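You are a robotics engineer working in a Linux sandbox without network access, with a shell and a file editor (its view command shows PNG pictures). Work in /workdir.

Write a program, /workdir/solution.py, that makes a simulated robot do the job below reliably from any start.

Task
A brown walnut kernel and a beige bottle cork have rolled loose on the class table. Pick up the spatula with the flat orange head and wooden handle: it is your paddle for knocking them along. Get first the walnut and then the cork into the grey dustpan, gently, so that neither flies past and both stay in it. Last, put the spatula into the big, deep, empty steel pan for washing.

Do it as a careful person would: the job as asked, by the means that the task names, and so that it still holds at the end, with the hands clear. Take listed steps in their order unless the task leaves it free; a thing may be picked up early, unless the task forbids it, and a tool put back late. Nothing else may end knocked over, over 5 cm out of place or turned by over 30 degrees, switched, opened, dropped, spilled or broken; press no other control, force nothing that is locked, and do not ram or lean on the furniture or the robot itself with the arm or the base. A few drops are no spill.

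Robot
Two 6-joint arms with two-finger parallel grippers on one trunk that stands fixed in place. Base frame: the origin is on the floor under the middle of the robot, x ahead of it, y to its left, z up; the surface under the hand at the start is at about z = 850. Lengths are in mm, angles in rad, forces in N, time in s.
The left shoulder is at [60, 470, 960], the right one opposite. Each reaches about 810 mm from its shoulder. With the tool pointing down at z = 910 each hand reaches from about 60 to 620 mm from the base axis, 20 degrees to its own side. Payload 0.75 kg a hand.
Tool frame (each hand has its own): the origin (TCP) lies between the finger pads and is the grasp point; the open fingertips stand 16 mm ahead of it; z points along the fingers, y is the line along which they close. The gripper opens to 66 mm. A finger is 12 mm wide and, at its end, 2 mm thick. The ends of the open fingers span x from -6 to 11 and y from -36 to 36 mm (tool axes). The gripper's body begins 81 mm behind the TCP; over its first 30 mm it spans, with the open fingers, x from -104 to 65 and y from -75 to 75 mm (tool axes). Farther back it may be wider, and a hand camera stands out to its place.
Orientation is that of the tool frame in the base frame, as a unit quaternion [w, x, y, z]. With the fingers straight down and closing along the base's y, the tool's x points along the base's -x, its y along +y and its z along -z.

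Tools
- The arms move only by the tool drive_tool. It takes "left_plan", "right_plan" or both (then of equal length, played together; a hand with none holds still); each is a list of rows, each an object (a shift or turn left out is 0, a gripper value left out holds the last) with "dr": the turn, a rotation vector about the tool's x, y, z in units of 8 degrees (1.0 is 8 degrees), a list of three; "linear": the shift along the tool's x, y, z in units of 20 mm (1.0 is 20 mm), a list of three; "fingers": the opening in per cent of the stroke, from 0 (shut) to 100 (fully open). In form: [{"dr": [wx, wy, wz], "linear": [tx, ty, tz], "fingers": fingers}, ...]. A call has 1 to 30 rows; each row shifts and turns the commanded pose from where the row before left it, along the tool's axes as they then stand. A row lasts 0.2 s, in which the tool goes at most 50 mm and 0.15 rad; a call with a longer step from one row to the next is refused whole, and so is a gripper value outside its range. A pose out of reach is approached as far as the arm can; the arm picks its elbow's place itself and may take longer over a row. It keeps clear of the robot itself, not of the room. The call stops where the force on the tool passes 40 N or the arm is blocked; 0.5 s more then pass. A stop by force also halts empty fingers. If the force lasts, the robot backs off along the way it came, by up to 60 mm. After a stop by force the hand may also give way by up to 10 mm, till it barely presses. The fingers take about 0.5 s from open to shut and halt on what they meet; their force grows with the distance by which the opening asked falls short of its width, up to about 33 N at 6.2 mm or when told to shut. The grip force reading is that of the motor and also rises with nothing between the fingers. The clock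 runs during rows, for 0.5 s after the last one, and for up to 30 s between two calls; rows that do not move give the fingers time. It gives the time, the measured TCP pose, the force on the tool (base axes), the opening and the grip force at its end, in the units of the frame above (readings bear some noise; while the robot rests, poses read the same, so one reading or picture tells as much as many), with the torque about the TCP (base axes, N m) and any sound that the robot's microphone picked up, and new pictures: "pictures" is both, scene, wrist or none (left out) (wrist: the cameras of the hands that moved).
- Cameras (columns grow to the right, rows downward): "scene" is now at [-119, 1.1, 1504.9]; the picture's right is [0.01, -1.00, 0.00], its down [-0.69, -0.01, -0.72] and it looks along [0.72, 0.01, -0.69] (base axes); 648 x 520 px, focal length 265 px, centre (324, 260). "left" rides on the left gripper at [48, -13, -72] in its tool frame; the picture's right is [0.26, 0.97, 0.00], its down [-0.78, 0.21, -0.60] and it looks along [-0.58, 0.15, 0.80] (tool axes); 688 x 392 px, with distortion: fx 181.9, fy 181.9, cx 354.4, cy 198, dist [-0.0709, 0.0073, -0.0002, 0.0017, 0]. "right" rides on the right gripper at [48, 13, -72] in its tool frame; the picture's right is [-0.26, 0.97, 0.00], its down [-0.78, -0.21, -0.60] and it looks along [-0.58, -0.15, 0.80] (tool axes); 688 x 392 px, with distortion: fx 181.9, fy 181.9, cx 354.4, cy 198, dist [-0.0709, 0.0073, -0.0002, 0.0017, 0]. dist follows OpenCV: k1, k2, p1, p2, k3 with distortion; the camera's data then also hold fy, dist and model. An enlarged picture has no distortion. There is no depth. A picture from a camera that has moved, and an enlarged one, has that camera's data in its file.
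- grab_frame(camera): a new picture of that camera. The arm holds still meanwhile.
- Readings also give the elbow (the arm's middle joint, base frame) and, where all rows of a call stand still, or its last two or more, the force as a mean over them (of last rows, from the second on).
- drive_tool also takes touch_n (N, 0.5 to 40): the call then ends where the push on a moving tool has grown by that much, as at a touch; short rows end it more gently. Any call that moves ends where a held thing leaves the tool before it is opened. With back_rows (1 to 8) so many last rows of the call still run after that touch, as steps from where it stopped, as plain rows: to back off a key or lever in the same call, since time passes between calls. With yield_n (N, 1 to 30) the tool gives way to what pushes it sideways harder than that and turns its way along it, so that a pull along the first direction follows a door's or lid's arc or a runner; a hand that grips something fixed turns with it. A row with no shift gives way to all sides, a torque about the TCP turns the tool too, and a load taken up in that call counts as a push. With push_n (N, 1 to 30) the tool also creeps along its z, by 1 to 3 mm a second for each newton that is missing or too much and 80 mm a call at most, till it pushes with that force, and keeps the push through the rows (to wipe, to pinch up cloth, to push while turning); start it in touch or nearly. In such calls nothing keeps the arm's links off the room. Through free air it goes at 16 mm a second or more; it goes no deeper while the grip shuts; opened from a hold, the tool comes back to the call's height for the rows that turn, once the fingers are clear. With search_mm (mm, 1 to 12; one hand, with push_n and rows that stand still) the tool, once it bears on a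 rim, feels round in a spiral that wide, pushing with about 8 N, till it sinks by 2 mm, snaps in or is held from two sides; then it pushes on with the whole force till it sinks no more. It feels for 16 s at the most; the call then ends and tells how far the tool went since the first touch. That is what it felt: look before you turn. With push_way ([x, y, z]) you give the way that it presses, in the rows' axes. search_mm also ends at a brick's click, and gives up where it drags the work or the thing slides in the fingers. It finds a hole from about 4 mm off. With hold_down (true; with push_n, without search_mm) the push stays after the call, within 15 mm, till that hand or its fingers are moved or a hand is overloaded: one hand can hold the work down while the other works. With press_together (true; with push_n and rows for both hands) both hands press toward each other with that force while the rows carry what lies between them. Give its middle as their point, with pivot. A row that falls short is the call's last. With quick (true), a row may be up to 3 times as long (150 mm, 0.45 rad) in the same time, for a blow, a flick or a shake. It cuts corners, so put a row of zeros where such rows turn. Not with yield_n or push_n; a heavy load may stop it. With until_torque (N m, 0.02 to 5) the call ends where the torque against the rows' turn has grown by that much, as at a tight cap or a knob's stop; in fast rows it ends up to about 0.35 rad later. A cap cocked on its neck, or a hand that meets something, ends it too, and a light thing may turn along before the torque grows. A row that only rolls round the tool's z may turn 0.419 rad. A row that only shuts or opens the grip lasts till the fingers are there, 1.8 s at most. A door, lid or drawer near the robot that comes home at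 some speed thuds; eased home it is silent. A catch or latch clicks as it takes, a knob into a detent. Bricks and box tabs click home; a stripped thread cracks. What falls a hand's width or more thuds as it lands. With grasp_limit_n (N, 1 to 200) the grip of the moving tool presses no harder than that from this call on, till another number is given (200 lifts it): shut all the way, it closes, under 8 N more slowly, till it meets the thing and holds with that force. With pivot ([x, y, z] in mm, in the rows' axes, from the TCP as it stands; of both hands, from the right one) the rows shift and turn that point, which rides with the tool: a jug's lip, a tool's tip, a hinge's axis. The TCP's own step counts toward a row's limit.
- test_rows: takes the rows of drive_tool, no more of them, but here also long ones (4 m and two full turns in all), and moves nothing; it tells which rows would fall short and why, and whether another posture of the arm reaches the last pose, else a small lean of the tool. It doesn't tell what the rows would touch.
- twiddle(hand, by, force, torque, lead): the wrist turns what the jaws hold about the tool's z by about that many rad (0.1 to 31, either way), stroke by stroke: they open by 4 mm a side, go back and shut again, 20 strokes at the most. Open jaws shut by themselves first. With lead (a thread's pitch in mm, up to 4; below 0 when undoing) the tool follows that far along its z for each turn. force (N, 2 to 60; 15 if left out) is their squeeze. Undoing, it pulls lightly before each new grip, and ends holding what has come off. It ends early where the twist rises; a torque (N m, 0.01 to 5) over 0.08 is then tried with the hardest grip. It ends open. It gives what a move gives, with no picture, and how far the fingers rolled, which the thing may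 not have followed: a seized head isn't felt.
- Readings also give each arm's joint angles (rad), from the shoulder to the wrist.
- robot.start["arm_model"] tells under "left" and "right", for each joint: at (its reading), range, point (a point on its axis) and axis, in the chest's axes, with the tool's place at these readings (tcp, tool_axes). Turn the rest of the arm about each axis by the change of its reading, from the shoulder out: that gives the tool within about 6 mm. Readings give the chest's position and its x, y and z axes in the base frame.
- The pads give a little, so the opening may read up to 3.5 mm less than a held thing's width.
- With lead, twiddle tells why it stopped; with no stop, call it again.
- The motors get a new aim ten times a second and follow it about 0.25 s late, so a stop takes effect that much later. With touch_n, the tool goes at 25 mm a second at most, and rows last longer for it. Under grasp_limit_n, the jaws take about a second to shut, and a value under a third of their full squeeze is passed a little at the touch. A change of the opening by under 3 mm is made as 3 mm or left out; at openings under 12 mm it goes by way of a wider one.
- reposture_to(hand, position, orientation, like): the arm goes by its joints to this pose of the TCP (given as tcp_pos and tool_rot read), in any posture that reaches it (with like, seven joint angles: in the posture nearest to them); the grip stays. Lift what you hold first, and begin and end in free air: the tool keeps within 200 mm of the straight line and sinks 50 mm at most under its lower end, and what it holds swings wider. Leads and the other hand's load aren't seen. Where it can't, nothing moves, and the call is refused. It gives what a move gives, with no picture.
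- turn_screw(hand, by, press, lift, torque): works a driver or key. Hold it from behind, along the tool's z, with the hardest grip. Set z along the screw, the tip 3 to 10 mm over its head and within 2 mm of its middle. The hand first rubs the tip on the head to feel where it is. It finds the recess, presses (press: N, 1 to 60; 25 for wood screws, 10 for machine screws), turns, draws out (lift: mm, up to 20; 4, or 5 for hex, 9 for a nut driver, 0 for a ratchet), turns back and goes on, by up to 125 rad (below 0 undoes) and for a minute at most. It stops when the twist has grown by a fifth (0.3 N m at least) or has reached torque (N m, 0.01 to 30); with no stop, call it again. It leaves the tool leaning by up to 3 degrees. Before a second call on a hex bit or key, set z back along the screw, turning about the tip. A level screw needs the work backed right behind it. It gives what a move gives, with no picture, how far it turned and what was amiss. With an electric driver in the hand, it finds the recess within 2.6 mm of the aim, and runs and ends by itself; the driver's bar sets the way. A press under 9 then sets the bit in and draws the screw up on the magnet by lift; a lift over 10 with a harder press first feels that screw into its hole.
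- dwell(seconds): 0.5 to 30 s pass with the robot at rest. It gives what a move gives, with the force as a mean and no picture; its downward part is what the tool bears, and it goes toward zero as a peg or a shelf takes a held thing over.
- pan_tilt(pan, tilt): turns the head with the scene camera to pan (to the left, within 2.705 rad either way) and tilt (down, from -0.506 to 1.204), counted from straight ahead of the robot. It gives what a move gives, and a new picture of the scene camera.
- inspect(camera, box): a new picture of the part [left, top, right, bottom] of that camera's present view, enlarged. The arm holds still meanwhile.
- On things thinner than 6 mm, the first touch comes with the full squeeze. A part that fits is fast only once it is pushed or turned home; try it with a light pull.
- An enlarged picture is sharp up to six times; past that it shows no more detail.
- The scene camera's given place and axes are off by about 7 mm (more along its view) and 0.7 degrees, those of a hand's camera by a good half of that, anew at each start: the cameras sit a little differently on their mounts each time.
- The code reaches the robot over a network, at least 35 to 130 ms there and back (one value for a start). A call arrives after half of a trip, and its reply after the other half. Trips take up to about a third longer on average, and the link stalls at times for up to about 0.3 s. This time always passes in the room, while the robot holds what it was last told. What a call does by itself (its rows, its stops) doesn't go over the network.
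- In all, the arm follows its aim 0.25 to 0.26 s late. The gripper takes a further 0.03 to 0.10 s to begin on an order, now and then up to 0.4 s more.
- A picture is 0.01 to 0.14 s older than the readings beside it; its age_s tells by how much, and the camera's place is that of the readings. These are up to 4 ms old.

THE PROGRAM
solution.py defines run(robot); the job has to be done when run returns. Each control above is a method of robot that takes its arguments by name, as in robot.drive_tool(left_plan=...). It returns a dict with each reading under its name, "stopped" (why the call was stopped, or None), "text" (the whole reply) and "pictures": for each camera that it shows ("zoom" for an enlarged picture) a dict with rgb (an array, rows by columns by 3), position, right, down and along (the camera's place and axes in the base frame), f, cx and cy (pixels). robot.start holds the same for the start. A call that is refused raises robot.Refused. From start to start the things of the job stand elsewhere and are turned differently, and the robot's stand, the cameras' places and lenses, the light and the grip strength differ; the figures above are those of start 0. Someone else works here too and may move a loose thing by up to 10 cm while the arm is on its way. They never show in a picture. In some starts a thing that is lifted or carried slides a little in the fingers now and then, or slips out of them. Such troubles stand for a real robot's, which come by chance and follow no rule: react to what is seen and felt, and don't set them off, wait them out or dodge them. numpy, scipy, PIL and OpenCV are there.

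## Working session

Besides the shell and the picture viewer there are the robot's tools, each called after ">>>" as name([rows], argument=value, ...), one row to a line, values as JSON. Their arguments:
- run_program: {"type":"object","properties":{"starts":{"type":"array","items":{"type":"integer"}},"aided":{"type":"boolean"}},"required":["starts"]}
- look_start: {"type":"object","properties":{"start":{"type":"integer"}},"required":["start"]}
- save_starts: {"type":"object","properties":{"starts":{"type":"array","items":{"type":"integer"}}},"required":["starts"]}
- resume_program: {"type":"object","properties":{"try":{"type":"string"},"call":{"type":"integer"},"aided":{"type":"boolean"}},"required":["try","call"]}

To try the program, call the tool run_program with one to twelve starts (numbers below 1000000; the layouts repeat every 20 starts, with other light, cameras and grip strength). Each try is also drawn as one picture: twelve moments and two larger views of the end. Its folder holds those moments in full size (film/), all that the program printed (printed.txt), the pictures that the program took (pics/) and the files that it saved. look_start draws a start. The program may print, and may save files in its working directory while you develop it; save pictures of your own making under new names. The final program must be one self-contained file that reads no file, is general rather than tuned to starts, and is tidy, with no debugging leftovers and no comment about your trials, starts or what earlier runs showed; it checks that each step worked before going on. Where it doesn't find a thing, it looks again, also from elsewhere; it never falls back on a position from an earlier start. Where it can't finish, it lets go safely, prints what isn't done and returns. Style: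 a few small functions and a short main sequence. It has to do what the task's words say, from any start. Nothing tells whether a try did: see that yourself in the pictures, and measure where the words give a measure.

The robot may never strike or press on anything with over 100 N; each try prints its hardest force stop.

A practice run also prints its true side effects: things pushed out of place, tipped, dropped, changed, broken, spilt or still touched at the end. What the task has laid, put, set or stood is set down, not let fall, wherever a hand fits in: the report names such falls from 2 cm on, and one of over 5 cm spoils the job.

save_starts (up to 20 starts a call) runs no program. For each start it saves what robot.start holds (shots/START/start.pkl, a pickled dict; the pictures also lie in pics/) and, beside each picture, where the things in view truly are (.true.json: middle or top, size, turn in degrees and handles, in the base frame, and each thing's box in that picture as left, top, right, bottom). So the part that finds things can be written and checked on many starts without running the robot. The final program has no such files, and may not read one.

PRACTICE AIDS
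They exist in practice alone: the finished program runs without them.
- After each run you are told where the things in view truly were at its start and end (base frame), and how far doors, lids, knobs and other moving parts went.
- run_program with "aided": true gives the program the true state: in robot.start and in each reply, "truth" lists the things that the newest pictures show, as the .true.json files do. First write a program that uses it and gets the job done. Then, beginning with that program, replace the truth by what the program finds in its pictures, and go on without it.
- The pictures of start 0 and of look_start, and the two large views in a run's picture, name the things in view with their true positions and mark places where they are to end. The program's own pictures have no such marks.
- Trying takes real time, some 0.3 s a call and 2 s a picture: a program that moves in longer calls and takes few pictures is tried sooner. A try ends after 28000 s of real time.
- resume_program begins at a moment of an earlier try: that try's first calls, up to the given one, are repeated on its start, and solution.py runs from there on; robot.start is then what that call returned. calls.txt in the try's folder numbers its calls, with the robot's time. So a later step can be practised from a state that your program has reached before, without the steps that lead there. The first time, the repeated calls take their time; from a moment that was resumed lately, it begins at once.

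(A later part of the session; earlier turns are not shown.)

View /workdir/runs/033_start510/film.png

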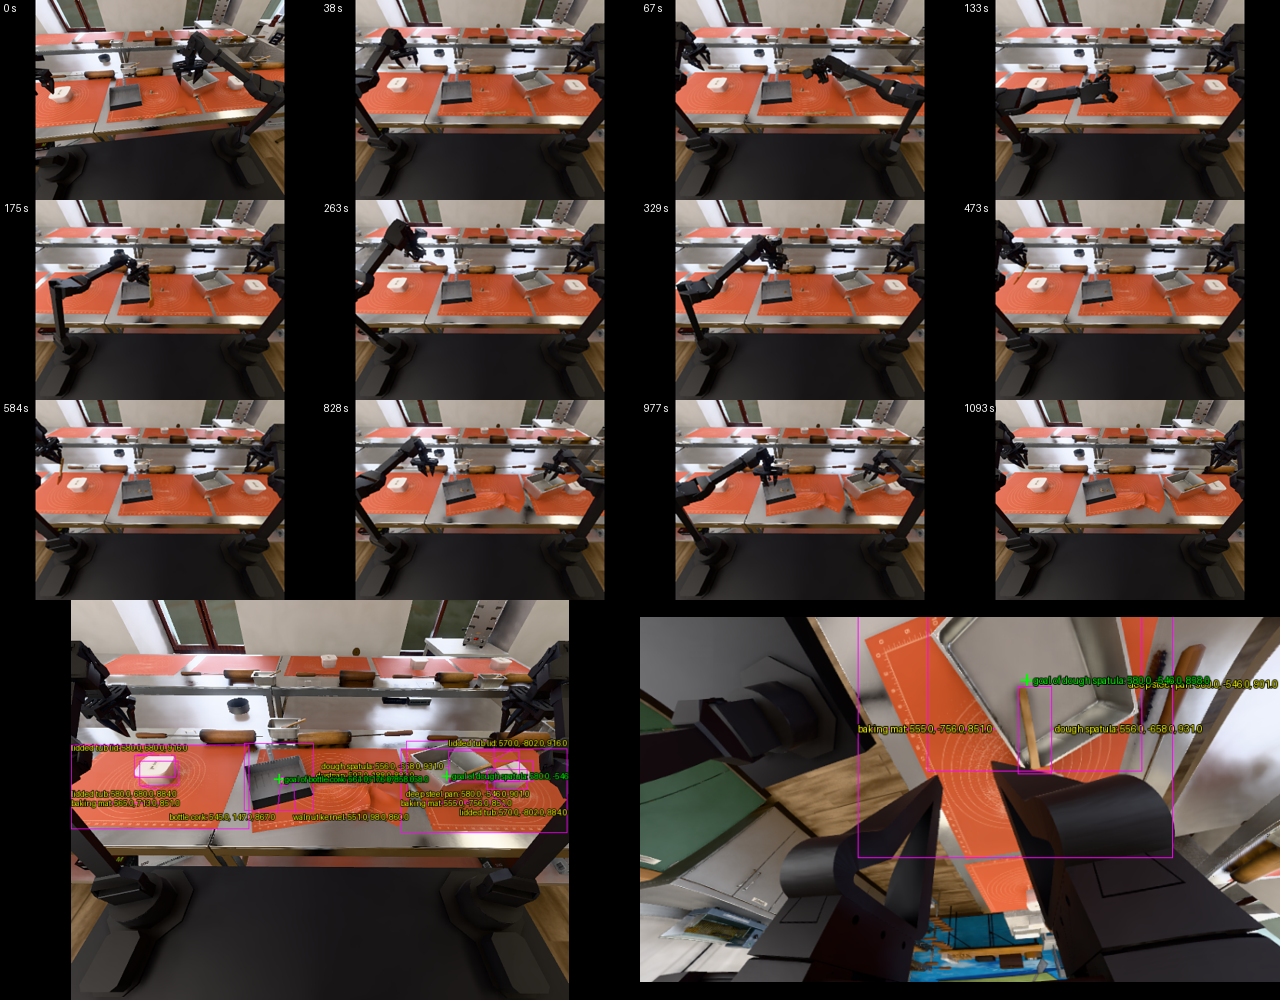

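View /workdir/runs/033_start517/film.png

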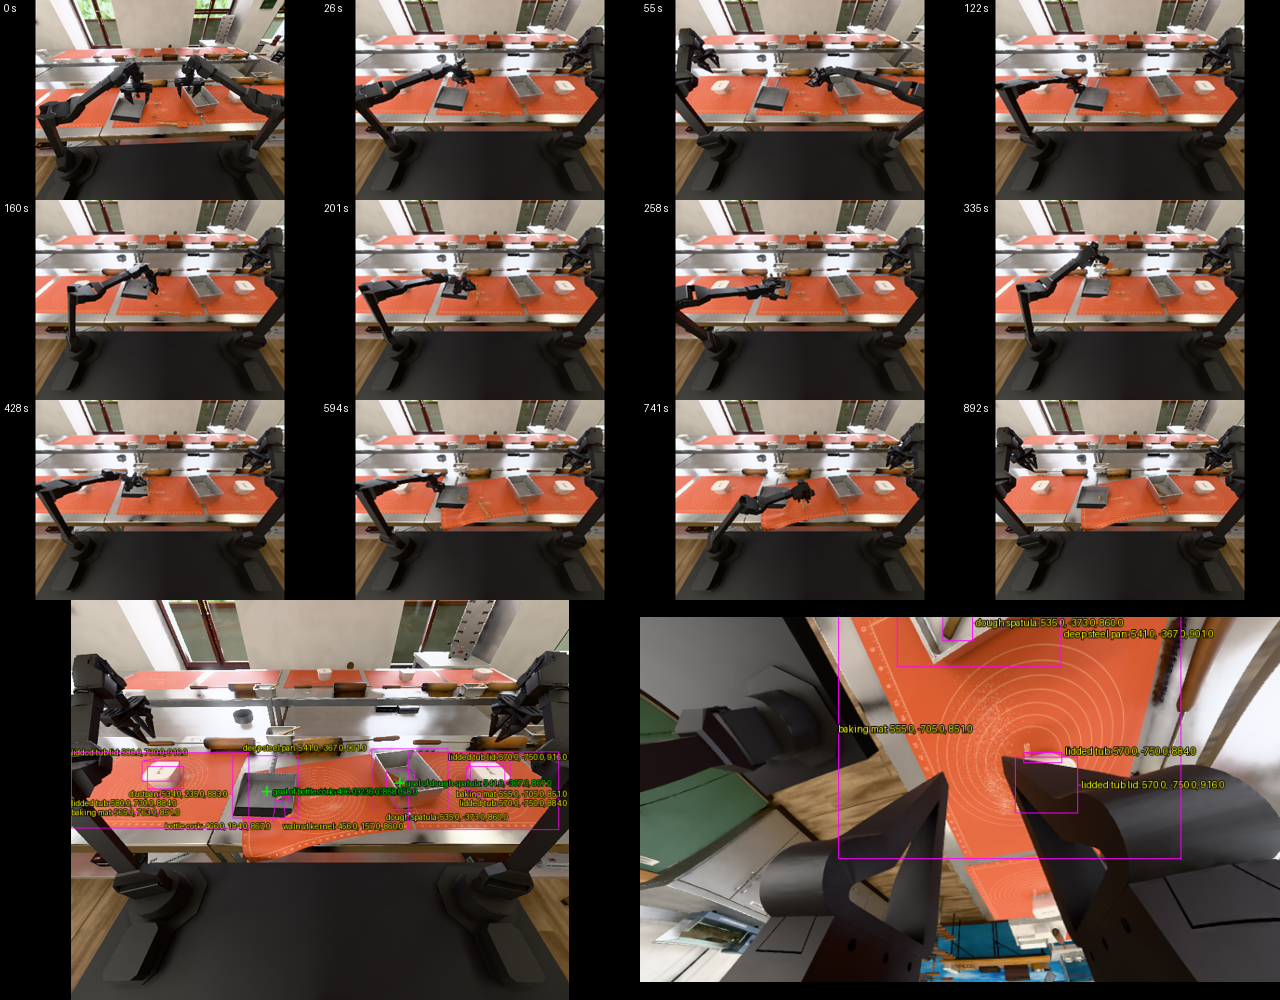

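```bash
cd /workdir && sed -n 520,960p solution.py
```

```text
        hue, rich, light = np.arctan2(1.732 * (g - b), 2 * r - g - b), (r - b) / (r + 5), r / np.median(r[mat])
        yellower = g - b - np.median((g - b)[mat] / (r - b)[mat]) * (r - b)       # 0 for the mat, greys and their blends
        tan = yellower / (r + 0.15 * np.median(r[mat]))
        hue, saturation = np.degrees(hue - np.median(hue[mat])), rich / np.median(rich[mat])
        self.colours, self.dark = np.dstack([tan, rich, light]), ramp(light, 0.5, 0.33)
        self.brown = ramp(hue, 7, 13) * ramp(hue, 48, 38) * ramp(saturation, 0.27, 0.42) * ramp(light, 0.13, 0.22)
        self.beige = ramp(tan - 0.1 * rich ** 2, 0.015, 0.035) * ramp(light, 0.1, 0.2)
        self.grey = ramp(saturation, 0.45, 0.25) * (r > 0)
        self.mat = ramp(hue, 6, 3) * ramp(saturation, 0.5, 0.7) * ramp(light, 0.55, 0.7)
        self.paler_mat = ramp(hue, 6, 3) * ramp(saturation, 0.3, 0.45) * ramp(light, 0.55, 0.7)      # also under glare
        self.head = ramp(hue, 1.5, 3.5) * ramp(hue, 11, 8) * ramp(saturation, 0.8, 0.9)
        self.sums = np.pad(np.cumsum(2 * self.brown - 1 + 0.9 * self.dark * (1 - self.brown), 1), ((0, 0), (1, 0)))
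        self.slopes = [np.dstack(np.gradient(blur(np.log(view.rgb + 15.0), s) * s, axis=(1, 0))) for s in (2.5, 1.3)]

    def hull(self, corners):
        """The outline of a convex solid in the picture."""
        pixels = self.view.pixels(corners).astype(np.float32)
        ahead = pixels[:, 0] > -5000
        return cv2.convexHull(pixels[ahead] if ahead.any() else pixels)[:, 0]

    def area(self, corners):
        return cv2.contourArea(self.hull(corners)) + 1

    def wood(self, corners):
        """Wooden pixels less other pixels within the outline."""
        hull = self.hull(corners)
        edges = np.roll(hull, -1, 0) - hull
        x, y = (hull + edges * ((np.arange(24) + 0.5) / 24)[:, None, None]).T
        return ndimage.map_coordinates(self.sums, [y, x + 0.5], order=1, mode="nearest").mean(1) @ edges[:, 1]

    def edges(self, pieces, fine=True):
        """How much the picture changes across these pieces of line."""
        along = np.diff(self.view.pixels(pieces), axis=1)[:, 0]
        along /= norm(along, axis=1, keepdims=True) + 1e-9
        slope = self.view.sample(pieces.mean(1), self.slopes[fine])
        across = norm(slope[:, :3] * along[:, 1:] - slope[:, 3:] * along[:, :1], axis=1)
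        return np.mean(across / (across + 0.2))

    def outline(self, pieces, pose):
        """The pose near this one at which the pieces lie on edges."""
        def rough(p):
            return self.edges(put(p, pieces), False)
        shifts = product(*np.outer([3, 4, 0.015], np.arange(-3, 4)))
        pose = max((pose @ frame([x, y, 0], turn_z(angle)) for x, y, angle in shifts), key=rough)
        return nudge(lambda p: self.edges(put(p, pieces)), nudge(rough, pose), 1.5)

    def outside(self, corners, margin):
        """A picture that is 1 but for the outline of a convex solid."""
        mask, hull = np.ones(self.brown.shape, np.float32), self.hull(corners).astype(np.int32)
        return cv2.polylines(cv2.fillConvexPoly(mask, hull, 0), [hull], True, 0, 2 * margin)

    def search(self, height, span, boxes):
        """The flat pose at which the boxes (picture, from x, to x, width) sum up highest."""
        grid = table_grid(np.arange(-140.0, 1240, 3), self.view.place[1] + np.arange(-690.0, 690, 3))
        tops = [self.view.sample(grid + UP * height, box[0]) for box in boxes]
        tops.append(np.where((grid[..., 0] > span[0]) & (grid[..., 0] < span[1]), 0.0, -9.0))
        boxes, size, found = boxes + [(None, -2, 2, 3)], grid.shape[:2], []
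        for degrees in range(0, 360, 4):
            spin = cv2.getRotationMatrix2D((230, 230), -degrees, 1)
            score = sum(np.roll(cv2.blur(cv2.warpAffine(top, spin, size), (round(width / 3), round((end - start) / 3))),
                                -round((start + end) / 6), 0) for top, (_, start, end, width) in zip(tops, boxes))
            i, j = np.unravel_index(score.argmax(), size)
            place = grid[230, 230] + turn_z(rad(degrees)) @ [3 * i - 690, 3 * j - 690, 0]
            found.append((score[i, j], frame(place, turn_z(rad(degrees)))))
        return max(found, key=lambda f: f[0])[1]


def mat_edges(sight):
    """The near and the far edge of the mat."""
    xs = np.arange(150.0, 950, 2)
    rows = sight.view.sample(table_grid(xs, np.arange(-250.0, 400, 5)), sight.mat).mean(1) > 0.15
    runs = ndimage.label(ndimage.binary_closing(rows, iterations=4))[0]
    return xs[runs == np.bincount(runs, runs > 0).argmax()][[0, -1]]


def find_dustpan(sight, span):
    """By its black lip with the grey floor behind it."""
    pose = sight.search(5, span, [(sight.dark, 0, 45, 240), (-0.7 * sight.dark, -30, 125, 270),
                                  (sight.grey, 45, 200, 240), (-0.5 * sight.grey, 0, 200, 300)])
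    pose = sight.outline(DUSTPAN_EDGES, pose)
    if sight.edges(put(pose, DUSTPAN_EDGES)) < 0.38:
        raise Trouble("the dustpan wasn't found")
    return pose


def find_pan(sight, span, dustpan):
    """By its rim around a grey opening."""
    grey = sight.grey * sight.outside(put(dustpan, DUSTPAN), 3)
    change = norm(sight.slopes[1], axis=-1)
    change = change / (change + 0.2)
    pose = sight.search(100, span, [(grey, -123, 123, 183), (-0.4 * grey, -150, 150, 237),
                                    (8 * change, -135, 135, 207), (-6.45 * change, -123, 123, 183)])
    pose = sight.outline(PAN_EDGES, pose)
    if sight.edges(put(pose, PAN_EDGES)) < 0.28:
        raise Trouble("the steel pan wasn't found")
    return pose


def spatula_match(sight, pose):
    """A function that tells, up to about 1, how well a pose near this one matches the spatula in the picture."""
    def score(p):
        head = sight.view.sample(put(p, BLADE_EDGES[:, 0] * 0.7 - [12, 0, 0]), sight.head).mean()
        return 0.4 * sight.wood(put(p, HANDLE)) / size + 0.6 * sight.edges(put(p, BLADE_EDGES)) + 0.3 * head
    size = sight.area(put(pose, HANDLE))
    return score


def fit_spatula(sight, pose):
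    """The match and the pose of the spatula lying flat near this pose."""
    score = spatula_match(sight, pose)
    pose = nudge(score, pose, 4)
    return score(pose), pose


def fit_propped(sights, pose):
    """The worse match and the pose of the spatula with one end resting on something, as two views show it."""
    scores = [spatula_match(sight, pose) for sight in sights]

    def propped(x):
        return pose @ frame([x[0], x[1], 0], turn_z(x[2])) @ pitched(0 if x[3] > 0 else -235, x[3])

    def score(x):
        return sum(match(propped(x)) for match in scores)

    pose = propped(max((climb(score, [0, 0, 0, tilt], [6, 6, 0.04, 0.05]) for tilt in rad([-15, -6, 6, 15])), key=score))
    return min(match(pose) for match in scores), pose


def find_spatula(sight, span, mask):
    """By its straight wooden handle, with the head at one end of it; None if it doesn't lie in this part of the picture."""
    brown = sight.brown * mask
    middle = sight.search(4.5, span, [(brown, -78, 78, 15), (-brown, -96, 96, 57)])
    fits = [fit_spatula(sight, middle @ frame([155 * way, 0, 4.5], turn_z(np.pi * (way < 0)))) for way in (1, -1)]
    match, pose = max(fits, key=lambda fit: fit[0])
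    return pose if match > 0.55 and span[0] < put(pose, HANDLE)[:, 0].mean() < span[1] else None


def confirm_spatula(sight, overview, pose):
    """The spatula's pose as a hand over it sees it. Where that differs from the overview, it is propped up or was moved."""
    _, seen = fit_spatula(sight, pose)
    difference = apart(seen, pose, HANDLE.mean(0))
    if difference > 6:
        match, propped = fit_propped([sight, Sight(overview)], seen)
        if match > 0.5 and abs(propped[2, 0]) > 0.04:
            seen, difference = propped, 0
    middle = put(seen, np.outer(np.arange(-225, -85, 5), [1, 0, 0]))
    wood, mat = (sight.view.sample(middle, looks).mean() for looks in (sight.brown, sight.mat))
    if wood < 0.3 + 2 * mat or difference > 14:
        raise Trouble("the spatula isn't where it was")
    return seen


def spatula_in_pan(sight, pan):
    """Whether a view from above shows the spatula lying on the pan's floor."""
    floor = 1 - sight.outside(put(pan, bar(-120, 120, 176, 4, 5)), 1)
    spatula = find_spatula(sight, pan[0, 3] + np.array([-90, 90]), floor)
    return spatula is not None and np.all(np.abs(put(inv(pan) @ spatula, SPATULA)) < [145, 112, 20])


def find_things(sight, near, far, dustpan, hidden):
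    """Where the walnut and the cork lie; None for one that doesn't show.

    Bare steel mirrors brown things, so a patch counts less if neither mat nor dustpan lies around it.
    """
    nearest = min(near - 45, put(dustpan, DUSTPAN)[:, 0].min())
    grid, eye = table_grid(np.arange(nearest, far + 20), np.arange(-450.0, 600), 10), sight.view.place
    beige = blur(sight.view.sample(grid, sight.beige * np.prod([sight.outside(solid, 6) for solid in hidden], 0)), 2.5)
    colours = sight.view.sample(grid, sight.colours)
    ground = sight.view.sample(grid, np.maximum(sight.paler_mat, 1 - sight.outside(put(dustpan, DUSTPAN), 12)))
    ground = np.maximum(ground, 0.65 * (grid[..., 0] < near)) * (grid[..., 0] < far - 25)
    patches = ndimage.label(ndimage.binary_fill_holes(beige > 0.45))[0]
    cores = ndimage.minimum_filter(patches, 4)
    rings = ndimage.maximum_filter(patches, 19) * (ndimage.maximum_filter(patches, 7) == 0)
    misfits, rays, touching = {"walnut": {0: 4.6}, "cork": {0: 4.6}}, {}, {}        # by the patch's number; 0 is for no patch
    for number in np.flatnonzero(np.bincount(cores.ravel()) > 40)[1:]:
        patch, core = patches == number, colours[cores == number]
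        rays[number] = ray = grid[patch].mean(0) - eye
        slant, bare = norm(ray[:2] / ray[2]), 1 - ground[rings == number].sum() / (np.sum(rings == number) + 1)
        sizes = {name: patch.sum() / (AREA[name] @ [1, slant]) for name in misfits}
        touching[number] = sizes["cork"] > 1.4          # too big for the cork alone
        for name, (mean, spread) in (TOUCHING if touching[number] else LOOKS).items():
            looks = [np.log(sizes[name]), *core.mean(0), np.log(core[:, 2] + 0.05).std(), bare]
            misfits[name][number] = norm((looks - mean) / spread) if slant < 1.4 else np.inf
    walnut, cork = min(((w, c) for w, c in product(*misfits.values()) if w != c or w == 0),
                       key=lambda pair: misfits["walnut"][pair[0]] + misfits["cork"][pair[1]])
    things = {name: lifted(meet(eye, rays[number], HEIGHT[name] / 2)) if number else None
              for name, number in (("walnut", walnut), ("cork", cork))}
    if cork and touching[cork] and not walnut:
        richest = grid.reshape(-1, 3)[blur((patches == cork) * (colours[..., 0] * colours[..., 1] - 0.03), 6).argmax()]
        away = (lifted(richest) - things["cork"]) / (norm(lifted(richest) - things["cork"]) + 1)
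        things = {"walnut": things["cork"] + 18 * away, "cork": things["cork"] - 9 * away}
    return things


def straightened(view):
    """The middle of a hand camera's view, without distortion."""
    straight = View(None, view.place, view.axes, 260, np.array([200.0, 330]))
    straight.rgb = view.sample(view.place + straight.rays(400, 480))
    return straight


def drooped(seat, angle):
    """The spatula's pose in the tool frame once its head has sunk by this angle about the finger pads."""
    pad = put(inv(seat), PAD)
    return seat @ frame(pad, turn_y(angle)) @ frame(-pad)


def find_seat(sight, tool, seat):
    """How the spatula has slid from this seat in the fingers and how far it droops.

    A spatula that doesn't show hangs down behind the fingers.
    """
    sight, pad = copy(sight), put(inv(seat), PAD)
    sight.view = sight.view.placed(put(inv(tool), sight.view.place), tool[:3, :3].T @ sight.view.axes)
    beyond = np.arange(len(sight.sums)) - sight.view.pixels(PAD)[1]
    sight.sums = sight.sums * (1 + 4 * ramp(beyond, 20, 80)[:, None])      # the far end shows small, so it counts more

    def slid(x):
        return seat @ frame(pad, turn_z(x[4])) @ frame(x[1:4] - pad)

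    def score(x):
        if np.any(np.abs(x - [0.25, 20, 0, 0, 0]) > [0.7, 26, 1.5, 4, 0.04]):
            return -1e9
        return sight.wood(put(drooped(slid(x), x[0]), HANDLE)) - np.sum((x / [1, 1, 0.3, 0.3, 0.005]) ** 2)

    starts = sorted(np.array(list(product(rad(np.arange(-16, 45, 2)), range(0, 36, 5), [0], [0], [0]))), key=score)[-3:]
    x = max((climb(score, x, [0.04, 3, 1, 1, 0.02]) for x in starts), key=score)
    shaft = put(drooped(slid(x), x[0]), table_grid(np.arange(-145.0, -95, 3), [-6, 0, 6], -TABLE))
    match = sight.view.sample(shaft, sight.brown).max(1).mean()         # a finger may hide one side of it
    return (slid(x), x[0]) if match > 0.45 else (seat, rad(45))


class Scene:
    """Where everything stands in an overview. `held` is the spatula's pose if a hand has it."""

    def __init__(self, view, held):
        sight = Sight(view)
        self.near, self.far = mat_edges(sight)
        self.dustpan = find_dustpan(sight, (self.near - 60, self.far))
        self.pan = find_pan(sight, (self.near, self.far), self.dustpan)
        self.home, self.spatula, self.things = self.dustpan, None, {"walnut": None, "cork": None}
        self.add(sight, held)

    def add(self, sight, held):
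        """Fill in the loose things that are still missing."""
        if held is None and self.spatula is None:
            self.spatula = find_spatula(sight, (self.near - 50, self.far - 60), sight.outside(put(self.pan, PAN), 1))
        spatula, handle = (self.spatula, HANDLE) if held is None else (held, bar(-250, -76, 24, 18))
        hidden = [put(self.pan, PAN)] + ([] if spatula is None else [put(spatula, handle), put(spatula, BLADE)])
        found = find_things(sight, self.near, self.far, self.dustpan, hidden)
        self.things = {name: found[name] if place is None else place for name, place in self.things.items()}

    def depth(self, name):
        """How far behind the dustpan's edge this thing lies; 0 if it is outside."""
        x, y, _ = put(inv(self.dustpan), self.things[name])
        return x if 0 < x < 212 and abs(y) < 120 else 0

    def room_for(self, dustpan):
        """Whether the dustpan would stand clear of the loose things at this pose."""
        loose = [place for name, place in self.things.items() if place is not None and not self.depth(name)]
        loose += [] if self.spatula is None else list(put(self.spatula, SPATULA))
        return not any(abs(x - 106) < 122 and abs(y) < 130 for x, y, _ in put(inv(dustpan), np.reshape(loose, (-1, 3))))

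    def astray(self):
        """Whether the dustpan has got too near the table's edge, or far out of line with its proper place."""
        nearest, drift = put(self.dustpan, DUSTPAN)[:, 0].min(), inv(self.home) @ self.dustpan
        return nearest < self.near - 50 or abs(drift[1, 3]) > 70 or drift[0, 0] < np.cos(rad(25))

    def changed(self, sight, held):
        """Whether a later picture shows the mat where something stood."""
        mat = sight.mat * (1 if held is None else sight.outside(put(held, BLADE), 8))
        square = np.array(list(product(np.linspace(-1, 1, 15), np.linspace(-1, 1, 15), [0])))
        tops = [(put(self.dustpan, square * [95, 108, 0] + [106, 0, 5]), 0.06),
                (put(self.pan, square * [120, 86, 0] + 100 * UP), 0.06)]
        tops += [(place + 4 * square + HEIGHT[name] / 2 * UP, 0.7)
                 for name, place in self.things.items() if place is not None]
        return any(sight.view.sample(points, mat).mean() > limit for points, limit in tops)

    def obstacles(self):
        """Upright boxes (pose, from corner, to corner, rounding), by name."""
        base, d = frame(TABLE * UP), self.dustpan
        boxes = {name: [(frame(place), (0, 0, 0), (0, 0, HEIGHT[name] - RADIUS[name]), RADIUS[name])]
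                 for name, place in self.things.items() if place is not None}
        boxes["walls"] = [(d, (x, y, 0), (212, y, top), 2) for y in (-120, 120) for x, top in ((0, 22), (70, 48))]
        boxes["walls"].append((d, (212, -120, 0), (212, 120, 48), 2))
        boxes["grip"] = [(d, (212, 0, 0), (330, 0, 52), 13)]
        boxes["pan"] = [(self.pan, (-130, -97, 0), (130, 97, 100), 0)]
        boxes["room"] = [(base, (self.far + 45, -2000, 0), (2000, 2000, 140), 0), (base, (0, -150, 0), (130, 150, 800), 0),
                         (base, (0, -600, 0), (110, 600, 200), 0)]
        boxes["tubs"] = [(base, (self.near + 190, y, 0), (2000, y + 1000, 70), 0) for y in (-1585, 610)]
        return boxes

    def clearance(self, points, *but):
        """How far these points are from the nearest obstacle, but for the named ones."""
        least = np.inf
        for pose, low, high, rounding in sum((boxes for name, boxes in self.obstacles().items() if name not in but), []):
            local = put(inv(pose), points)
            least = np.minimum(least, norm(local - np.clip(local, low, high), axis=-1) - rounding)
        return least


# ---------------------------------------------------------------- planning grasps

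HOVER = 50.0
BODY = np.array([(x, y, -81.0) for x in np.linspace(-104, 65, 7) for y in np.linspace(-75, 75, 6)]
                + [(x, y, -200.0) for x in (-45, 45) for y in (-45, 45)])
FINGERS = np.array([(x, y * (24 + 45 * s), 16 - 97 * s) for x in (-6, 11) for y in (-1, 1) for s in (0, 0.2, 0.45, 0.7)])
GRIPPER = np.vstack([BODY, FINGERS])


def grasp(x, degrees, height, backward=False):
    """The tool's pose on a level bar along x: pinching at x, fingertips at this height, sloping down toward +x or -x."""
    angle = rad(degrees)
    pad = [x, 0, height + 4 * np.sin(angle) + 5 * np.cos(angle)]
    return frame(pad, turn_z(np.pi * backward) @ turn_y(np.pi / 2 + angle)) @ frame(-PAD)


def choices(places, angles, height, ways=(False,), asides=(0,)):
    """Grasps, and how welcome each is: the first place and the first angle most."""
    options = list(product(enumerate(places), enumerate(angles), ways, asides))
    return (np.array([frame([0, y, 0]) @ grasp(x, angle, height, way) for (_, x), (_, angle), way, y in options]),
            np.array([0.9 ** (i + j) for (i, _), (j, _), _, _ in options]))


TO_SWEEP = choices([-190], [70, 62, 54], -3)
TO_WASH = choices([-190], [90], -3)
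TO_CARRY = choices([-110, -140, -175], [90, 75, 60, 45], -3, (False, True))
BY_WALL = choices([140, 165, 115], [90, 75, 60, 45], 12, (False, True), (-120, 120))


def freedom(arm, scene, tool, *but):
    """From 0 to 1: how well the arm can come down on these poses of the tool, clear of everything."""
    clear = np.minimum(scene.clearance(put(tool, GRIPPER), *but).min(-1), put(tool, BODY)[..., 2].min(-1) - TABLE)
    return np.minimum(np.minimum(arm.ease(tool), arm.ease(raised(tool, HOVER))), ramp(clear, 1, 18))


def best_grasp(arm, scene, poses, options, *but):
    """The grasp that suits a thing best at all of these poses, and its worth."""
    grasps, welcome = options
    worth = welcome * np.min([freedom(arm, scene, pose @ grasps, *but) for pose in poses], 0)
    return grasps[worth.argmax()], worth.max()


def plan_carry(arm, scene, goal):
    """How to take hold of the dustpan and how far toward the goal that leads: (grasp, stop)."""
    for stop in between(scene.dustpan, goal, 3)[::-1]:
        tool, worth = best_grasp(arm, scene, [scene.dustpan, stop], BY_WALL, "walls")
        if worth > 0 and scene.room_for(stop):
            return tool, stop
    raise Trouble("the dustpan can't be brought to its place")


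def resting_places(scene):
    """Free places on the mat for the spatula, and from 0 to 1 how much room it has there."""
    middles = table_grid(np.arange(scene.near + 40, 600, 35), np.arange(-210.0, 250, 35), 7).reshape(-1, 1, 3)
    places = (frame(middles, turn_z(rad(np.arange(0, 360, 15)))) @ frame([117.5, 0, 0])).reshape(-1, 4, 4)
    outline = put(places, SPATULA)
    room = [(np.abs(put(inv(d), outline) - [106, 0, 0]) - [106, 120, 99]).max(-1) for d in (scene.dustpan, scene.home)]
    room.append(scene.clearance(outline))
    room = ramp(np.min(room, (0, 2)), 10, 45) * ramp(outline[..., 0].min(-1) - scene.near, -15, 15)
    return places[room > 0], room[room > 0]


def laying(seat, droop):
    """The tool's poses, in the frame of the lying spatula, by which a drooping one is set down head first."""
    tool, angles = inv(seat), np.linspace(max(droop, 0), 0, int(max(droop, 0) / 0.04) + 1)
    return np.array([frame(-(tool @ drooped(seat, angle))[:3, 3]) @ tool for angle in angles])


def plan_relay(scene, arms, carriers, taker, options):
    """Who lays the spatula where, so that the taker can get it there or after further moves: (arm, grasp, place).

    `carriers` lists (arm, laying poses, worth) for the ways in which it is or can be held now.
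    """
    places, room = resting_places(scene)

    def takings(arm, options):
        return [room * welcome * freedom(arm, scene, places @ tool) for tool, welcome in zip(*options)]

    worth = np.max(takings(taker, options), 0)
    worth *= worth > 0.35
    for _ in range(3):
        good, plans = worth > 0, []
        for arm, tools, welcome in carriers:
            first, last = (places[good] @ tool for tool in (tools[0], tools[-1]))
            total = welcome * worth[good] * np.minimum(freedom(arm, scene, first), freedom(arm, scene, last))
            total /= 1 + norm(arm.joints(last) - arm.q, axis=1).clip(0, 9) / 40
            if np.any(total > 0):
                plans.append((np.nanmax(total), arm, tools[-1], places[good][np.nanargmax(total)]))
        if plans:
            return max(plans, key=lambda plan: plan[0])[1:]
        worth = np.max([ease * (ease * worth).max(initial=0) for arm in arms for ease in takings(arm, TO_CARRY)], 0)
    raise Trouble("there is no way to pass the spatula to the other hand")


def place_in_pan(arm, scene, tools):
    """The spatula's pose lying aslant in the pan that the arm reaches best by these laying poses."""
    places = scene.pan @ frame(7 * UP, turn_z(rad([31, -31, 149, -149]))) @ frame([113, 0, 0])
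    ease = np.min([arm.ease(raised(places @ tool, height)) for tool in tools for height in (0, 120)], 0)
    return places[ease.argmax()] if ease.max() > 0 else None


# ---------------------------------------------------------------- planning pushes

NEVER = 3000.0
STEPS = [np.array(step) for step in product(range(-2, 3), repeat=2) if np.gcd(*step) == 1]
RUN_UP = 13.0                                   # the blade comes down this far behind a thing
AT_LIP = -36.0                                  # from this depth of the blade on, a thing before it can meet the lip


class Stroke:
    """A straight push of the blade, from the spatula's pose as it comes down."""

    def __init__(self, dustpan, blade, way, length):
        self.dustpan, self.blade, self.way, self.length = dustpan, blade, way, length

    def pose(self, ahead, height):
        """The spatula's pose so far along, with its edge at this height over the mat or the dustpan's lip and floor."""
        pose = frame(self.way * ahead) @ self.blade
        edge = put(pose, BLADE[BLADE[:, 0] > -2])
        x, y, _ = put(inv(self.dustpan), edge).T
        floor = np.interp(x, [-25, -4, 38, 58, 80, 212], [0, 1.5, 7.5, 7.5, 4.5, 4.5], 0, 0) * (np.abs(y) < 125)
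        return raised(pose, TABLE + floor.max() + height - edge[:, 2].min())

    def depth(self, ahead):
        """How far behind the dustpan's edge the blade's face is by then, if it heads into the dustpan at all."""
        x, y, _ = put(inv(self.dustpan), self.blade[:3, 3] + self.way * (ahead + 4))
        return x if abs(y) < 125 and self.way @ self.dustpan[:3, 0] > 0.5 else -np.inf

    def step(self, ahead):
        """How far to go from there at once: least while the thing crosses the lip's edge."""
        depth = self.depth(ahead)
        return np.clip(AT_LIP - depth, 6, 22) if depth < -8 else 14


def shifted(array, by):
    return np.roll(array, -np.round(by).astype(int), (0, 1))


class Ground:
    """The table around a thing as a 10 mm grid along the dustpan's axes, with what it costs to push the thing there."""
```

```bash
cd /workdir && sed -n 960,1386p solution.py
```

```text
    """The table around a thing as a 10 mm grid along the dustpan's axes, with what it costs to push the thing there."""

    def __init__(self, scene, name):
        self.dustpan, self.radius = scene.dustpan, RADIUS[name]
        thing = put(inv(scene.dustpan), scene.things[name])
        self.start = tuple(40 + np.round(thing[:2] / 20).astype(int).clip(-30, 30))
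        local = table_grid(*(thing[k] + 2.5 * (np.arange(320) - 4 * self.start[k]) for k in (0, 1)), -TABLE)
        fine = put(scene.dustpan, local)
        self.fixed, self.higher = (scene.clearance(fine + height * UP, *scene.things) for height in (8, 45))
        self.loose = scene.clearance(fine + 8 * UP, name)
        self.cells, self.x, self.y = fine[::4, ::4], local[::4, ::4, 0], local[::4, ::4, 1]
        self.on_lip = (self.x > -self.radius - 8) & (self.x < 80) & (np.abs(self.y) < 125)
        fixed, loose = (room[::4, ::4] - self.radius for room in (self.fixed, self.loose))
        on_mat = self.cells[..., 0] - scene.near
        self.rough = 1 + 8 * ramp(fixed, 18, -2) ** 2 + 5 * ramp(loose, 8, -8) + 8 * ramp(on_mat, 25, -5)
        self.rough += NEVER * (on_mat < -35)
        self.rough[:2] = self.rough[:, :2] = NEVER

    def blades(self, arm, seat, direction):
        """Ways to hold the blade across this direction: (slant, the spatula's axes, the arm's ease at each cell)."""
        edge = self.cells[::2, ::2] - (self.radius + 4) * direction + 45 * UP
        for slant, facing in product((0, 15, -10, 30), (1, -1)):
            axes = turn_z(np.arctan2(*facing * direction[1::-1])) @ turn_y(rad(90 - facing * slant))
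            over_all = put(frame(0 * UP, axes) @ inv(seat), BODY)[:, 2].min() > 103
            yield slant, axes, np.kron(arm.ease(frame(edge, axes) @ inv(seat)) * over_all, np.ones((2, 2)))

    def pushes(self, arm, seat, step):
        """The pushes by multiples of a grid step: (cost from each cell, cells moved, best stroke from the thing's cell)."""
        way, stride, back = step / norm(step), 10 * norm(step), self.radius + 4 + RUN_UP
        across, lengths = np.array([-way[1], way[0]]), np.arange(1, int(200 / stride) + 1)
        direction, sideways = self.dustpan[:3, :2] @ way, self.dustpan[:3, :2] @ across
        going = self.rough + self.on_lip * (1 - way[0]) * (12 + 12 * (self.x > 0))

        def room(field, behind, aside):
            offsets = np.outer(aside + np.linspace(-26, 26, 5), across) - behind * way
            return np.min([shifted(field, offset / 2.5)[::4, ::4] for offset in offsets], 0) - 4

        costs, blades = [], []
        for aside, (slant, axes, ease) in product((0, -10, 10, -19, 19), self.blades(arm, seat, direction)):
            landing = np.minimum(room(self.loose, back, aside), room(self.higher, back + 37 * np.tan(rad(slant)), aside))
            passing = room(self.fixed, self.radius + 4, aside)
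            start = 70 + 2.5 * abs(aside) + 3 * abs(slant) + 300 * ramp(landing, 14, 1) ** 2
            start += NEVER * ((landing < 1) | (shifted(ease, -1.5 * way) == 0))
            blades.append(frame(self.cells[self.start] - back * direction + aside * sideways, axes))
            reach = arm.ease(frame(np.outer([0, HOVER + 8], UP)) @ blades[-1] @ inv(seat)).min()
            start[self.start] += 150 * (1 - reach) + NEVER * (reach == 0)
            moving = going + 2 * (1 - ease) + 8 * ramp(passing, 12, 0) ** 2 + NEVER * ((passing < 0) | (ease == 0))
            travel = np.cumsum([shifted(moving, k * step) for k in lengths], 0) * stride
            costs.append(start + travel + ((lengths * stride) ** 2 / 300)[:, None, None])
        for k, cost in zip(lengths, np.stack(costs, -1)):
            yield cost.min(-1), k * step, Stroke(self.dustpan, blades[cost[self.start].argmin()], direction, RUN_UP + k * stride)


def plan_push(arm, seat, scene, name):
    """The cost and the first stroke of the cheapest series of straight pushes that gets a thing into the dustpan.

    The right arm only brings it to where the left one works well.
    """
    ground = Ground(scene, name)
    pushes = [push for step in STEPS for push in ground.pushes(arm, seat, step)]
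    inside = (ground.x > 100) & (ground.x < 170) & (np.abs(ground.y) < 100)
    handy = norm(ground.cells - lifted([scene.near + 90, 10]), axis=-1) < 60
    onward = goal = np.where(inside if arm.side == "left" else handy, 0, NEVER)
    for _ in range(7):
        totals = np.array([cost + shifted(onward, by) for cost, by, _ in pushes])
        value = totals.min(0).clip(0, NEVER)
        onward = np.minimum(goal, np.where(ground.on_lip, NEVER, ndimage.uniform_filter(value, 3)))
    return value[ground.start], pushes[totals.argmin(0)[ground.start]][2]


def plan_shift(arm, scene, name):
    """Where along its length the dustpan had best stand for sweeping; None if this thing is out of reach anyhow."""
    trial, plans = copy(scene), []
    for shift in range(0, 280, 40):
        trial.dustpan = scene.dustpan @ frame([shift, 0, 0])
        back, end = put(trial.dustpan, np.outer([212, 343], [1, 0, 0]))[:, 0]
        _, worth = best_grasp(arm, scene, [scene.dustpan, trial.dustpan], BY_WALL, "walls")
        if shift == 0 or (worth > 0.55 and back > scene.near and end < scene.far + 20 and scene.room_for(trial.dustpan)):
            costs = {other: plan_push(arm, inv(TO_SWEEP[0][1]), trial, other)[0] for other, place in scene.things.items()
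                     if place is not None and (other == name or scene.depth(other) < 70)}
            if costs[name] < NEVER:
                plans.append((sum(costs.values()) + 400 * (shift > 0) + 2 * shift, trial.dustpan))
            if plans and plans[-1][0] < 800 * len(costs):
                break
    return min(plans, key=lambda plan: plan[0])[1] if plans else None


# ---------------------------------------------------------------- the job

REST = rad([-14, 16, 50, 0, 114, 76])           # hand out of the head's view, over the neighbouring mat
TOUR = rad([[48, 10, 70, 0, 100, 48], [45, 5, 92, 30, 32, 140], [48, 15, 72, -20, 65, -60]])
LOOKOUTS = [*rad([[20, 15, 65, 0, 100, 20], [35, 32, 35, 0, 100, 35], [45, 15, 65, 0, 100, 45], [15, 10, 70, 0, 100, 105]]), REST]
FINGERTIP = np.array([5.0, 0, 16])
GAP = {"walnut": 4.5, "cork": 6.0}              # under the blade's edge as it pushes
FLICK = {"walnut": ((6, 6), (15, 12), (27, 15), (38, 12)),      # forward and up, to roll a thing over the lip's edge
         "cork": ((3, 8), (9, 16), (19, 21), (28, 22))}


class Job:
    """The robot with what it knows. A step gives True if its goal is seen to be reached; else it does one thing toward it."""

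    def __init__(self, robot):
        self.calibration = Calibration()
        self.arms = self.left, self.right = [Arm(robot, side, self.calibration) for side in ("left", "right")]
        self.head = Head(robot, self.calibration)
        self.scene = self.overview = None
        self.holder = None                      # the arm that has the spatula
        self.first_seat = self.level = self.seat = None     # the spatula in its fingers: as gripped, slid, slid and drooped
        self.droop = 0.0
        self.inside = {"walnut": False, "cork": False}
        self.hidden = set()                     # things in the dustpan that a hand has had to look for
        self.troubles = []                      # since the last round that went well
        self.meddled = False                    # whether the robot may have moved the dustpan since the last look
        self.startled = self.washed = False

    # Looking and moving about

    def held(self):
        return self.holder.pose() @ self.seat if self.holder else None

    def park(self):
        for arm in self.arms:
            if self.scene is None:
                arm.reposture(REST)
            elif np.abs(arm.q - REST).max() > 0.1:
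                self.travel(arm, REST)

    def look(self):
        """Take the hands out of the way and see how everything stands."""
        self.park()
        self.measure_seat()
        self.overview = self.head.survey()
        try:
            scene = Scene(self.calibration.head(self.overview), self.held())
        except Trouble:
            self.head.turn()
            raise
        if self.scene:                          # the dustpan's proper place moves with it where someone else has moved it
            moved = not self.meddled and apart(scene.dustpan, self.scene.dustpan, DUSTPAN_MIDDLE) > 15
            scene.home = scene.dustpan @ inv(self.scene.dustpan) @ self.scene.home if moved else self.scene.home
        self.scene, self.meddled = scene, False

    def measure_seat(self):
        if self.holder and self.holder.gap < 7:
            self.holder = None
        if self.holder:
            self.level, self.droop = find_seat(self.holder.sight(), self.holder.pose(), self.first_seat)
            self.seat = drooped(self.level, self.droop)

    def search(self, found):
        """Look down with the hands' cameras for what the head doesn't see."""
        for arm in self.arms:
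            for q in LOOKOUTS:
                if not found():
                    self.travel(arm, q)
                    self.scene.add(arm.sight(self.overview), self.held())
            self.park()
        return found()

    def travel(self, arm, q, fingers=None):
        """Swing to a posture, raising the arm on the way as far as needed, also for a spatula that sinks further."""
        if not np.isfinite(q).all():
            raise Trouble(f"the {arm.side} arm can't reach that far")
        loads = [put(drooped(self.seat, angle), SPATULA) for angle in rad([0, 17, 34])] if arm is self.holder else []
        points = np.vstack([GRIPPER, *loads])

        def risk(path):
            swept = put(arm.pose(np.vstack([arm.q, path])), points)
            close = ramp(np.minimum(self.scene.clearance(swept), swept[..., 2] - TABLE - 20), 35, -5) ** 3
            sideways = norm(np.diff(swept[..., :2], axis=0), axis=-1)
            return np.sum((np.maximum(close[1:], close[:-1]) * sideways / 30).max(1)) + len(path) / 100

        def above(q):
            higher = arm.joints(np.array([raised(arm.pose(q), height) for height in (0, 60, 130, 190)]))
            return [q, *higher[1:][joint_room(higher[1:]) > 0]]

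        lifts = np.outer(rad([0, 8, 16, 24, 32]), [0, -1, 0, 0, 0, 0])
        paths = [arm.path(start, start + lift, end + lift, end, q) for start, end, lift in product(above(arm.q), above(q), lifts)]
        arm.follow(min(paths, key=risk), fingers)

    def approach(self, arm, pose, fingers=None):
        """Go to a pose over the work and make sure that nothing was moved meanwhile. Gives the hand's sight."""
        self.travel(arm, arm.joints(pose), fingers)
        sight, glance = arm.sight(self.overview), Sight(self.head.look_at(lifted([self.scene.near + 200, 0]), 480))
        self.startled = self.scene.changed(glance, self.held()) and not self.startled
        if self.startled:
            raise Trouble("something was moved")
        return sight

    def calibrate(self):
        """Show each hand's camera the mat from different postures."""
        unsure = [arm for arm in self.arms if arm.side not in self.calibration.known]
        for arm in unsure:
            pictures = []
            for q in TOUR:
                self.travel(arm, q)
                pictures.append((arm.q, arm.picture()))
            self.park()
            self.calibration.learn(arm.side, pictures, self.overview)
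        if unsure:
            self.scene = None                   # it was measured with the errors in it
        return not unsure

    # Taking and laying down

    def come_down(self, arm, tool):
        """The place is put right just above the goal, as fingers that rub on the mat would ruck it up."""
        arm.line(raised(tool, 25), 12)
        arm.line(raised(tool, 8), 6)
        arm.settle(raised(tool, 8), FINGERTIP, (2.5, 2.5, 2.5))
        arm.line(tool, 4)
        arm.settle(tool, FINGERTIP, (5, 5, 1.2), 3)

    def take_spatula(self, arm, tool):
        sight = self.approach(arm, raised(self.scene.spatula @ tool, HOVER), fingers=65)
        seen = confirm_spatula(sight, self.calibration.head(self.overview), self.scene.spatula)
        goal = raised(seen @ tool, 2 * (abs(seen[2, 0]) > 0.04))        # the fingers stay over what it may rest on
        self.come_down(arm, goal)
        arm.grip(0)
        if 11 < arm.gap < 19:
            self.holder, self.droop = arm, 0.0
            self.first_seat = self.level = self.seat = inv(goal) @ seen
        else:
            arm.grip(65)
        arm.line(raised(goal, HOVER), 10)

    def lay_spatula(self, place, rise=HOVER):
        """Set the spatula down, its head first where that droops, let go and rise."""
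        arm, arc = self.holder, place @ laying(self.level, self.droop)
        self.approach(arm, raised(arc[0], rise))
        arm.settle(raised(arc[0], rise), FINGERTIP, (3, 3, 6))
        self.come_down(arm, arc[0])
        if len(arc) > 1:
            arm.follow(arm.joints(arc[1:]))
            arm.settle(arc[-1], FINGERTIP, (9, 9, 2), 3)
        arm.grip(50)
        self.holder = None
        arm.line(raised(arc[-1], rise), 12)

    def fetch(self, taker, options):
        """One step toward this arm holding the spatula with one of these grasps."""
        if self.holder:
            _, _, place = plan_relay(self.scene, self.arms, [(self.holder, laying(self.level, self.droop), 1)], taker, options)
            return self.lay_spatula(place)
        if not self.search(lambda: self.scene.spatula is not None):
            raise Trouble("the spatula wasn't found")
        tool, worth = best_grasp(taker, self.scene, [self.scene.spatula], options)
        if worth > 0.3:
            return self.take_spatula(taker, tool)
        grasps, welcome = TO_CARRY
        carriers = [(arm, [tool], worth) for arm in self.arms
                    for tool, worth in zip(grasps, welcome * freedom(arm, self.scene, self.scene.spatula @ grasps)) if worth]
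        arm, tool, place = plan_relay(self.scene, self.arms, carriers, taker, options)
        self.take_spatula(arm, tool)
        if self.holder:
            self.lay_spatula(place)

    # The dustpan

    def move_dustpan(self, goal):
        """Carry the dustpan toward this place, unless it stands there. It is lifted by a wall, or it would drag the mat."""
        arm, dustpan = self.left, self.scene.dustpan
        if apart(dustpan, goal, DUSTPAN_MIDDLE) < 35:
            return True
        if arm is self.holder:
            return self.fetch(self.right, TO_WASH)
        tool, stop = plan_carry(arm, self.scene, goal)
        self.approach(arm, raised(dustpan @ tool, HOVER), fingers=50)
        self.meddled, self.hidden = True, set()
        self.come_down(arm, dustpan @ tool)
        try:
            arm.grip(0)
            if arm.gap < 1:
                raise Trouble("the fingers missed the dustpan")
            arm.line(raised(dustpan @ tool, 28), 5)
            arm.settle(raised(dustpan @ tool, 28), FINGERTIP, (9, 9, 4))
            for pose in between(dustpan, stop, int(norm((stop - dustpan)[:3, 3]) / 40) + 1):
                arm.line(raised(pose @ tool, 28), 8)
            arm.lower(stop @ tool, FINGERTIP, (20, 14, 9, 3.5), 3.5)      # it may have slid down, and must not be pressed on
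        finally:
            arm.grip(50)
            arm.line(raised(arm.pose(), HOVER), 12)

    def restore(self):
        return self.move_dustpan(self.scene.home)

    def dustpan_creep(self):
        """Where along its length the dustpan stands now, counted from where it stood in the overview."""
        dustpan = self.scene.dustpan
        sight, shifts = Sight(self.head.look_at(put(dustpan, np.array([100, 0, 20])))), np.arange(-6, 30, 0.25)
        return shifts[np.argmax([sight.edges(put(dustpan, DUSTPAN_EDGES + [x, 0, 0])) for x in shifts])]

    # Sweeping

    def sweep(self, name):
        scene = self.scene
        if scene.things[name] is None and self.inside[name]:        # behind a wall of the dustpan: one look for it will do
            if name in self.hidden:
                return True
            self.hidden.add(name)
        if not self.search(lambda: scene.things[name] is not None):
            if self.inside[name]:
                print(f"Not sure: the {name} was seen in the dustpan, but doesn't show any more")
                return True
            if self.holder:
                raise Trouble(f"the {name} wasn't found")
            return self.fetch(self.left, TO_SWEEP)      # it may lie under the spatula
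        self.inside[name] = scene.depth(name) > (70 if self.inside[name] else 88)
        if self.inside[name]:
            return True
        if (scene.astray() and scene.room_for(scene.home) and not self.restore()) or self.push(self.left, name):
            return False
        stand = plan_shift(self.left, scene, name)
        if stand is None:
            if not self.push(self.right, name):
                self.fetch(self.right, TO_SWEEP)
        elif self.holder is self.right or self.move_dustpan(stand):
            self.fetch(self.left, TO_SWEEP)
        return False

    def push(self, arm, name):
        """Make the next push, if this arm holds the spatula fit for it and hasn't failed twice running with this grip."""
        if arm is not self.holder or len(self.troubles) > 1:
            return False
        angle, lever = np.degrees(np.arccos(self.seat[2, 0])), -put(inv(self.seat), PAD)[0]
        if not (38 < angle < 85 and 165 < lever < 214):
            return False
        cost, stroke = plan_push(arm, self.seat, self.scene, name)
        if cost < NEVER:
            self.shove(name, stroke, self.set_blade(stroke, GAP[name]))
        return cost < NEVER

    def set_blade(self, stroke, gap):
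        """Bring the blade down behind a thing, touch the ground and lift it by this gap. Gives the height to keep."""
        arm = self.holder
        sight = self.approach(arm, stroke.pose(0, HOVER) @ inv(self.seat))
        droop = find_seat(sight, arm.pose(), self.first_seat)[1]
        if 0 < droop - self.droop < rad(13):    # it has sunk further on the way
            self.seat = drooped(self.level, droop)
        self.meddled, tool, tip = True, stroke.pose(0, 0) @ inv(self.seat), self.seat[:3, 3]
        arm.settle(raised(tool, HOVER), tip, (4, 4, 6))
        arm.line(raised(tool, 25), 12)
        arm.line(raised(tool, 10), 6)
        arm.settle(raised(tool, 10), tip, (3, 3, 5))
        ground = arm.lower(tool, tip, (-4, -8, -12))
        if ground > 13:
            arm.line(raised(tool, HOVER), 15)
            raise Trouble("the blade came down on something")
        arm.settle(raised(tool, ground + gap), tip)
        return ground + gap

    def shove(self, name, stroke, height):
        """Push a thing along. Where it catches on the lip, so that the dustpan begins to move, roll it over the edge."""
        arm, done = self.holder, 0.0

        def tool(ahead, rise=0.0):
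            return stroke.pose(done + ahead, height + rise) @ inv(self.seat)

        stood = self.dustpan_creep() if stroke.depth(stroke.length) > AT_LIP else None
        while done < stroke.length:
            done = min(stroke.length, done + stroke.step(done))
            arm.line(tool(0), 6)
            depth = stroke.depth(done)
            caught = depth > AT_LIP and self.dustpan_creep() - stood > np.interp(depth, [0, 40], [1.9, 7])
            if caught:
                arm.follow(arm.joints(np.array([tool(ahead, rise) for ahead, rise in FLICK[name]])))
                done += FLICK[name][-1][0]
                break
        else:
            arm.line(tool(-6, 8), 6)
        arm.line(tool(-6, HOVER), 15)

    # The end

    def look_into_pan(self):
        arm, tools = self.right, TO_WASH[0]
        place = place_in_pan(arm, self.scene, tools)
        if place is not None:
            self.travel(arm, arm.joints(raised(place @ tools[0], 126)))
            self.washed = spatula_in_pan(arm.sight(self.overview), self.scene.pan)
        return self.washed

    def wash(self):
        if self.washed:
            return True
        place = place_in_pan(self.right, self.scene, laying(self.level, self.droop)) if self.holder is self.right else None
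        if place is not None:
            self.lay_spatula(raised(place, 8), 120)
            self.look_into_pan()
        elif self.holder or self.scene.spatula is not None or not self.look_into_pan():
            self.fetch(self.right, TO_WASH)

    def let_go(self):
        """Leave things safe: the spatula on the table, the dustpan in its place, the hands clear."""
        self.look()
        if self.holder:
            self.fetch(self.holder, TO_CARRY)
            self.look()
        self.restore()
        self.park()


def run(robot):
    job = Job(robot)
    steps = {"calibrating the arms": job.calibrate,
             "the walnut into the dustpan": lambda: job.sweep("walnut"),
             "the cork into the dustpan": lambda: job.sweep("cork"),
             "the dustpan back in its place": job.restore,
             "the spatula into the steel pan": job.wash}
    undone, troubles = list(steps), job.troubles
    for _ in range(60):
        try:
            job.look()
            undone = list(steps)
            while undone and steps[undone[0]]():
                undone.pop(0)
            troubles.clear()
        except (Trouble, robot.Refused) as trouble:
            troubles.append(trouble)
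        if not undone or len(troubles) > 4:
            break
    if undone:
        try:
            job.let_go()
        except (Trouble, robot.Refused) as trouble:
            troubles.append(trouble)
        print("Not done:", "; ".join(undone), *(f"({trouble})" for trouble in troubles[-1:]))
```

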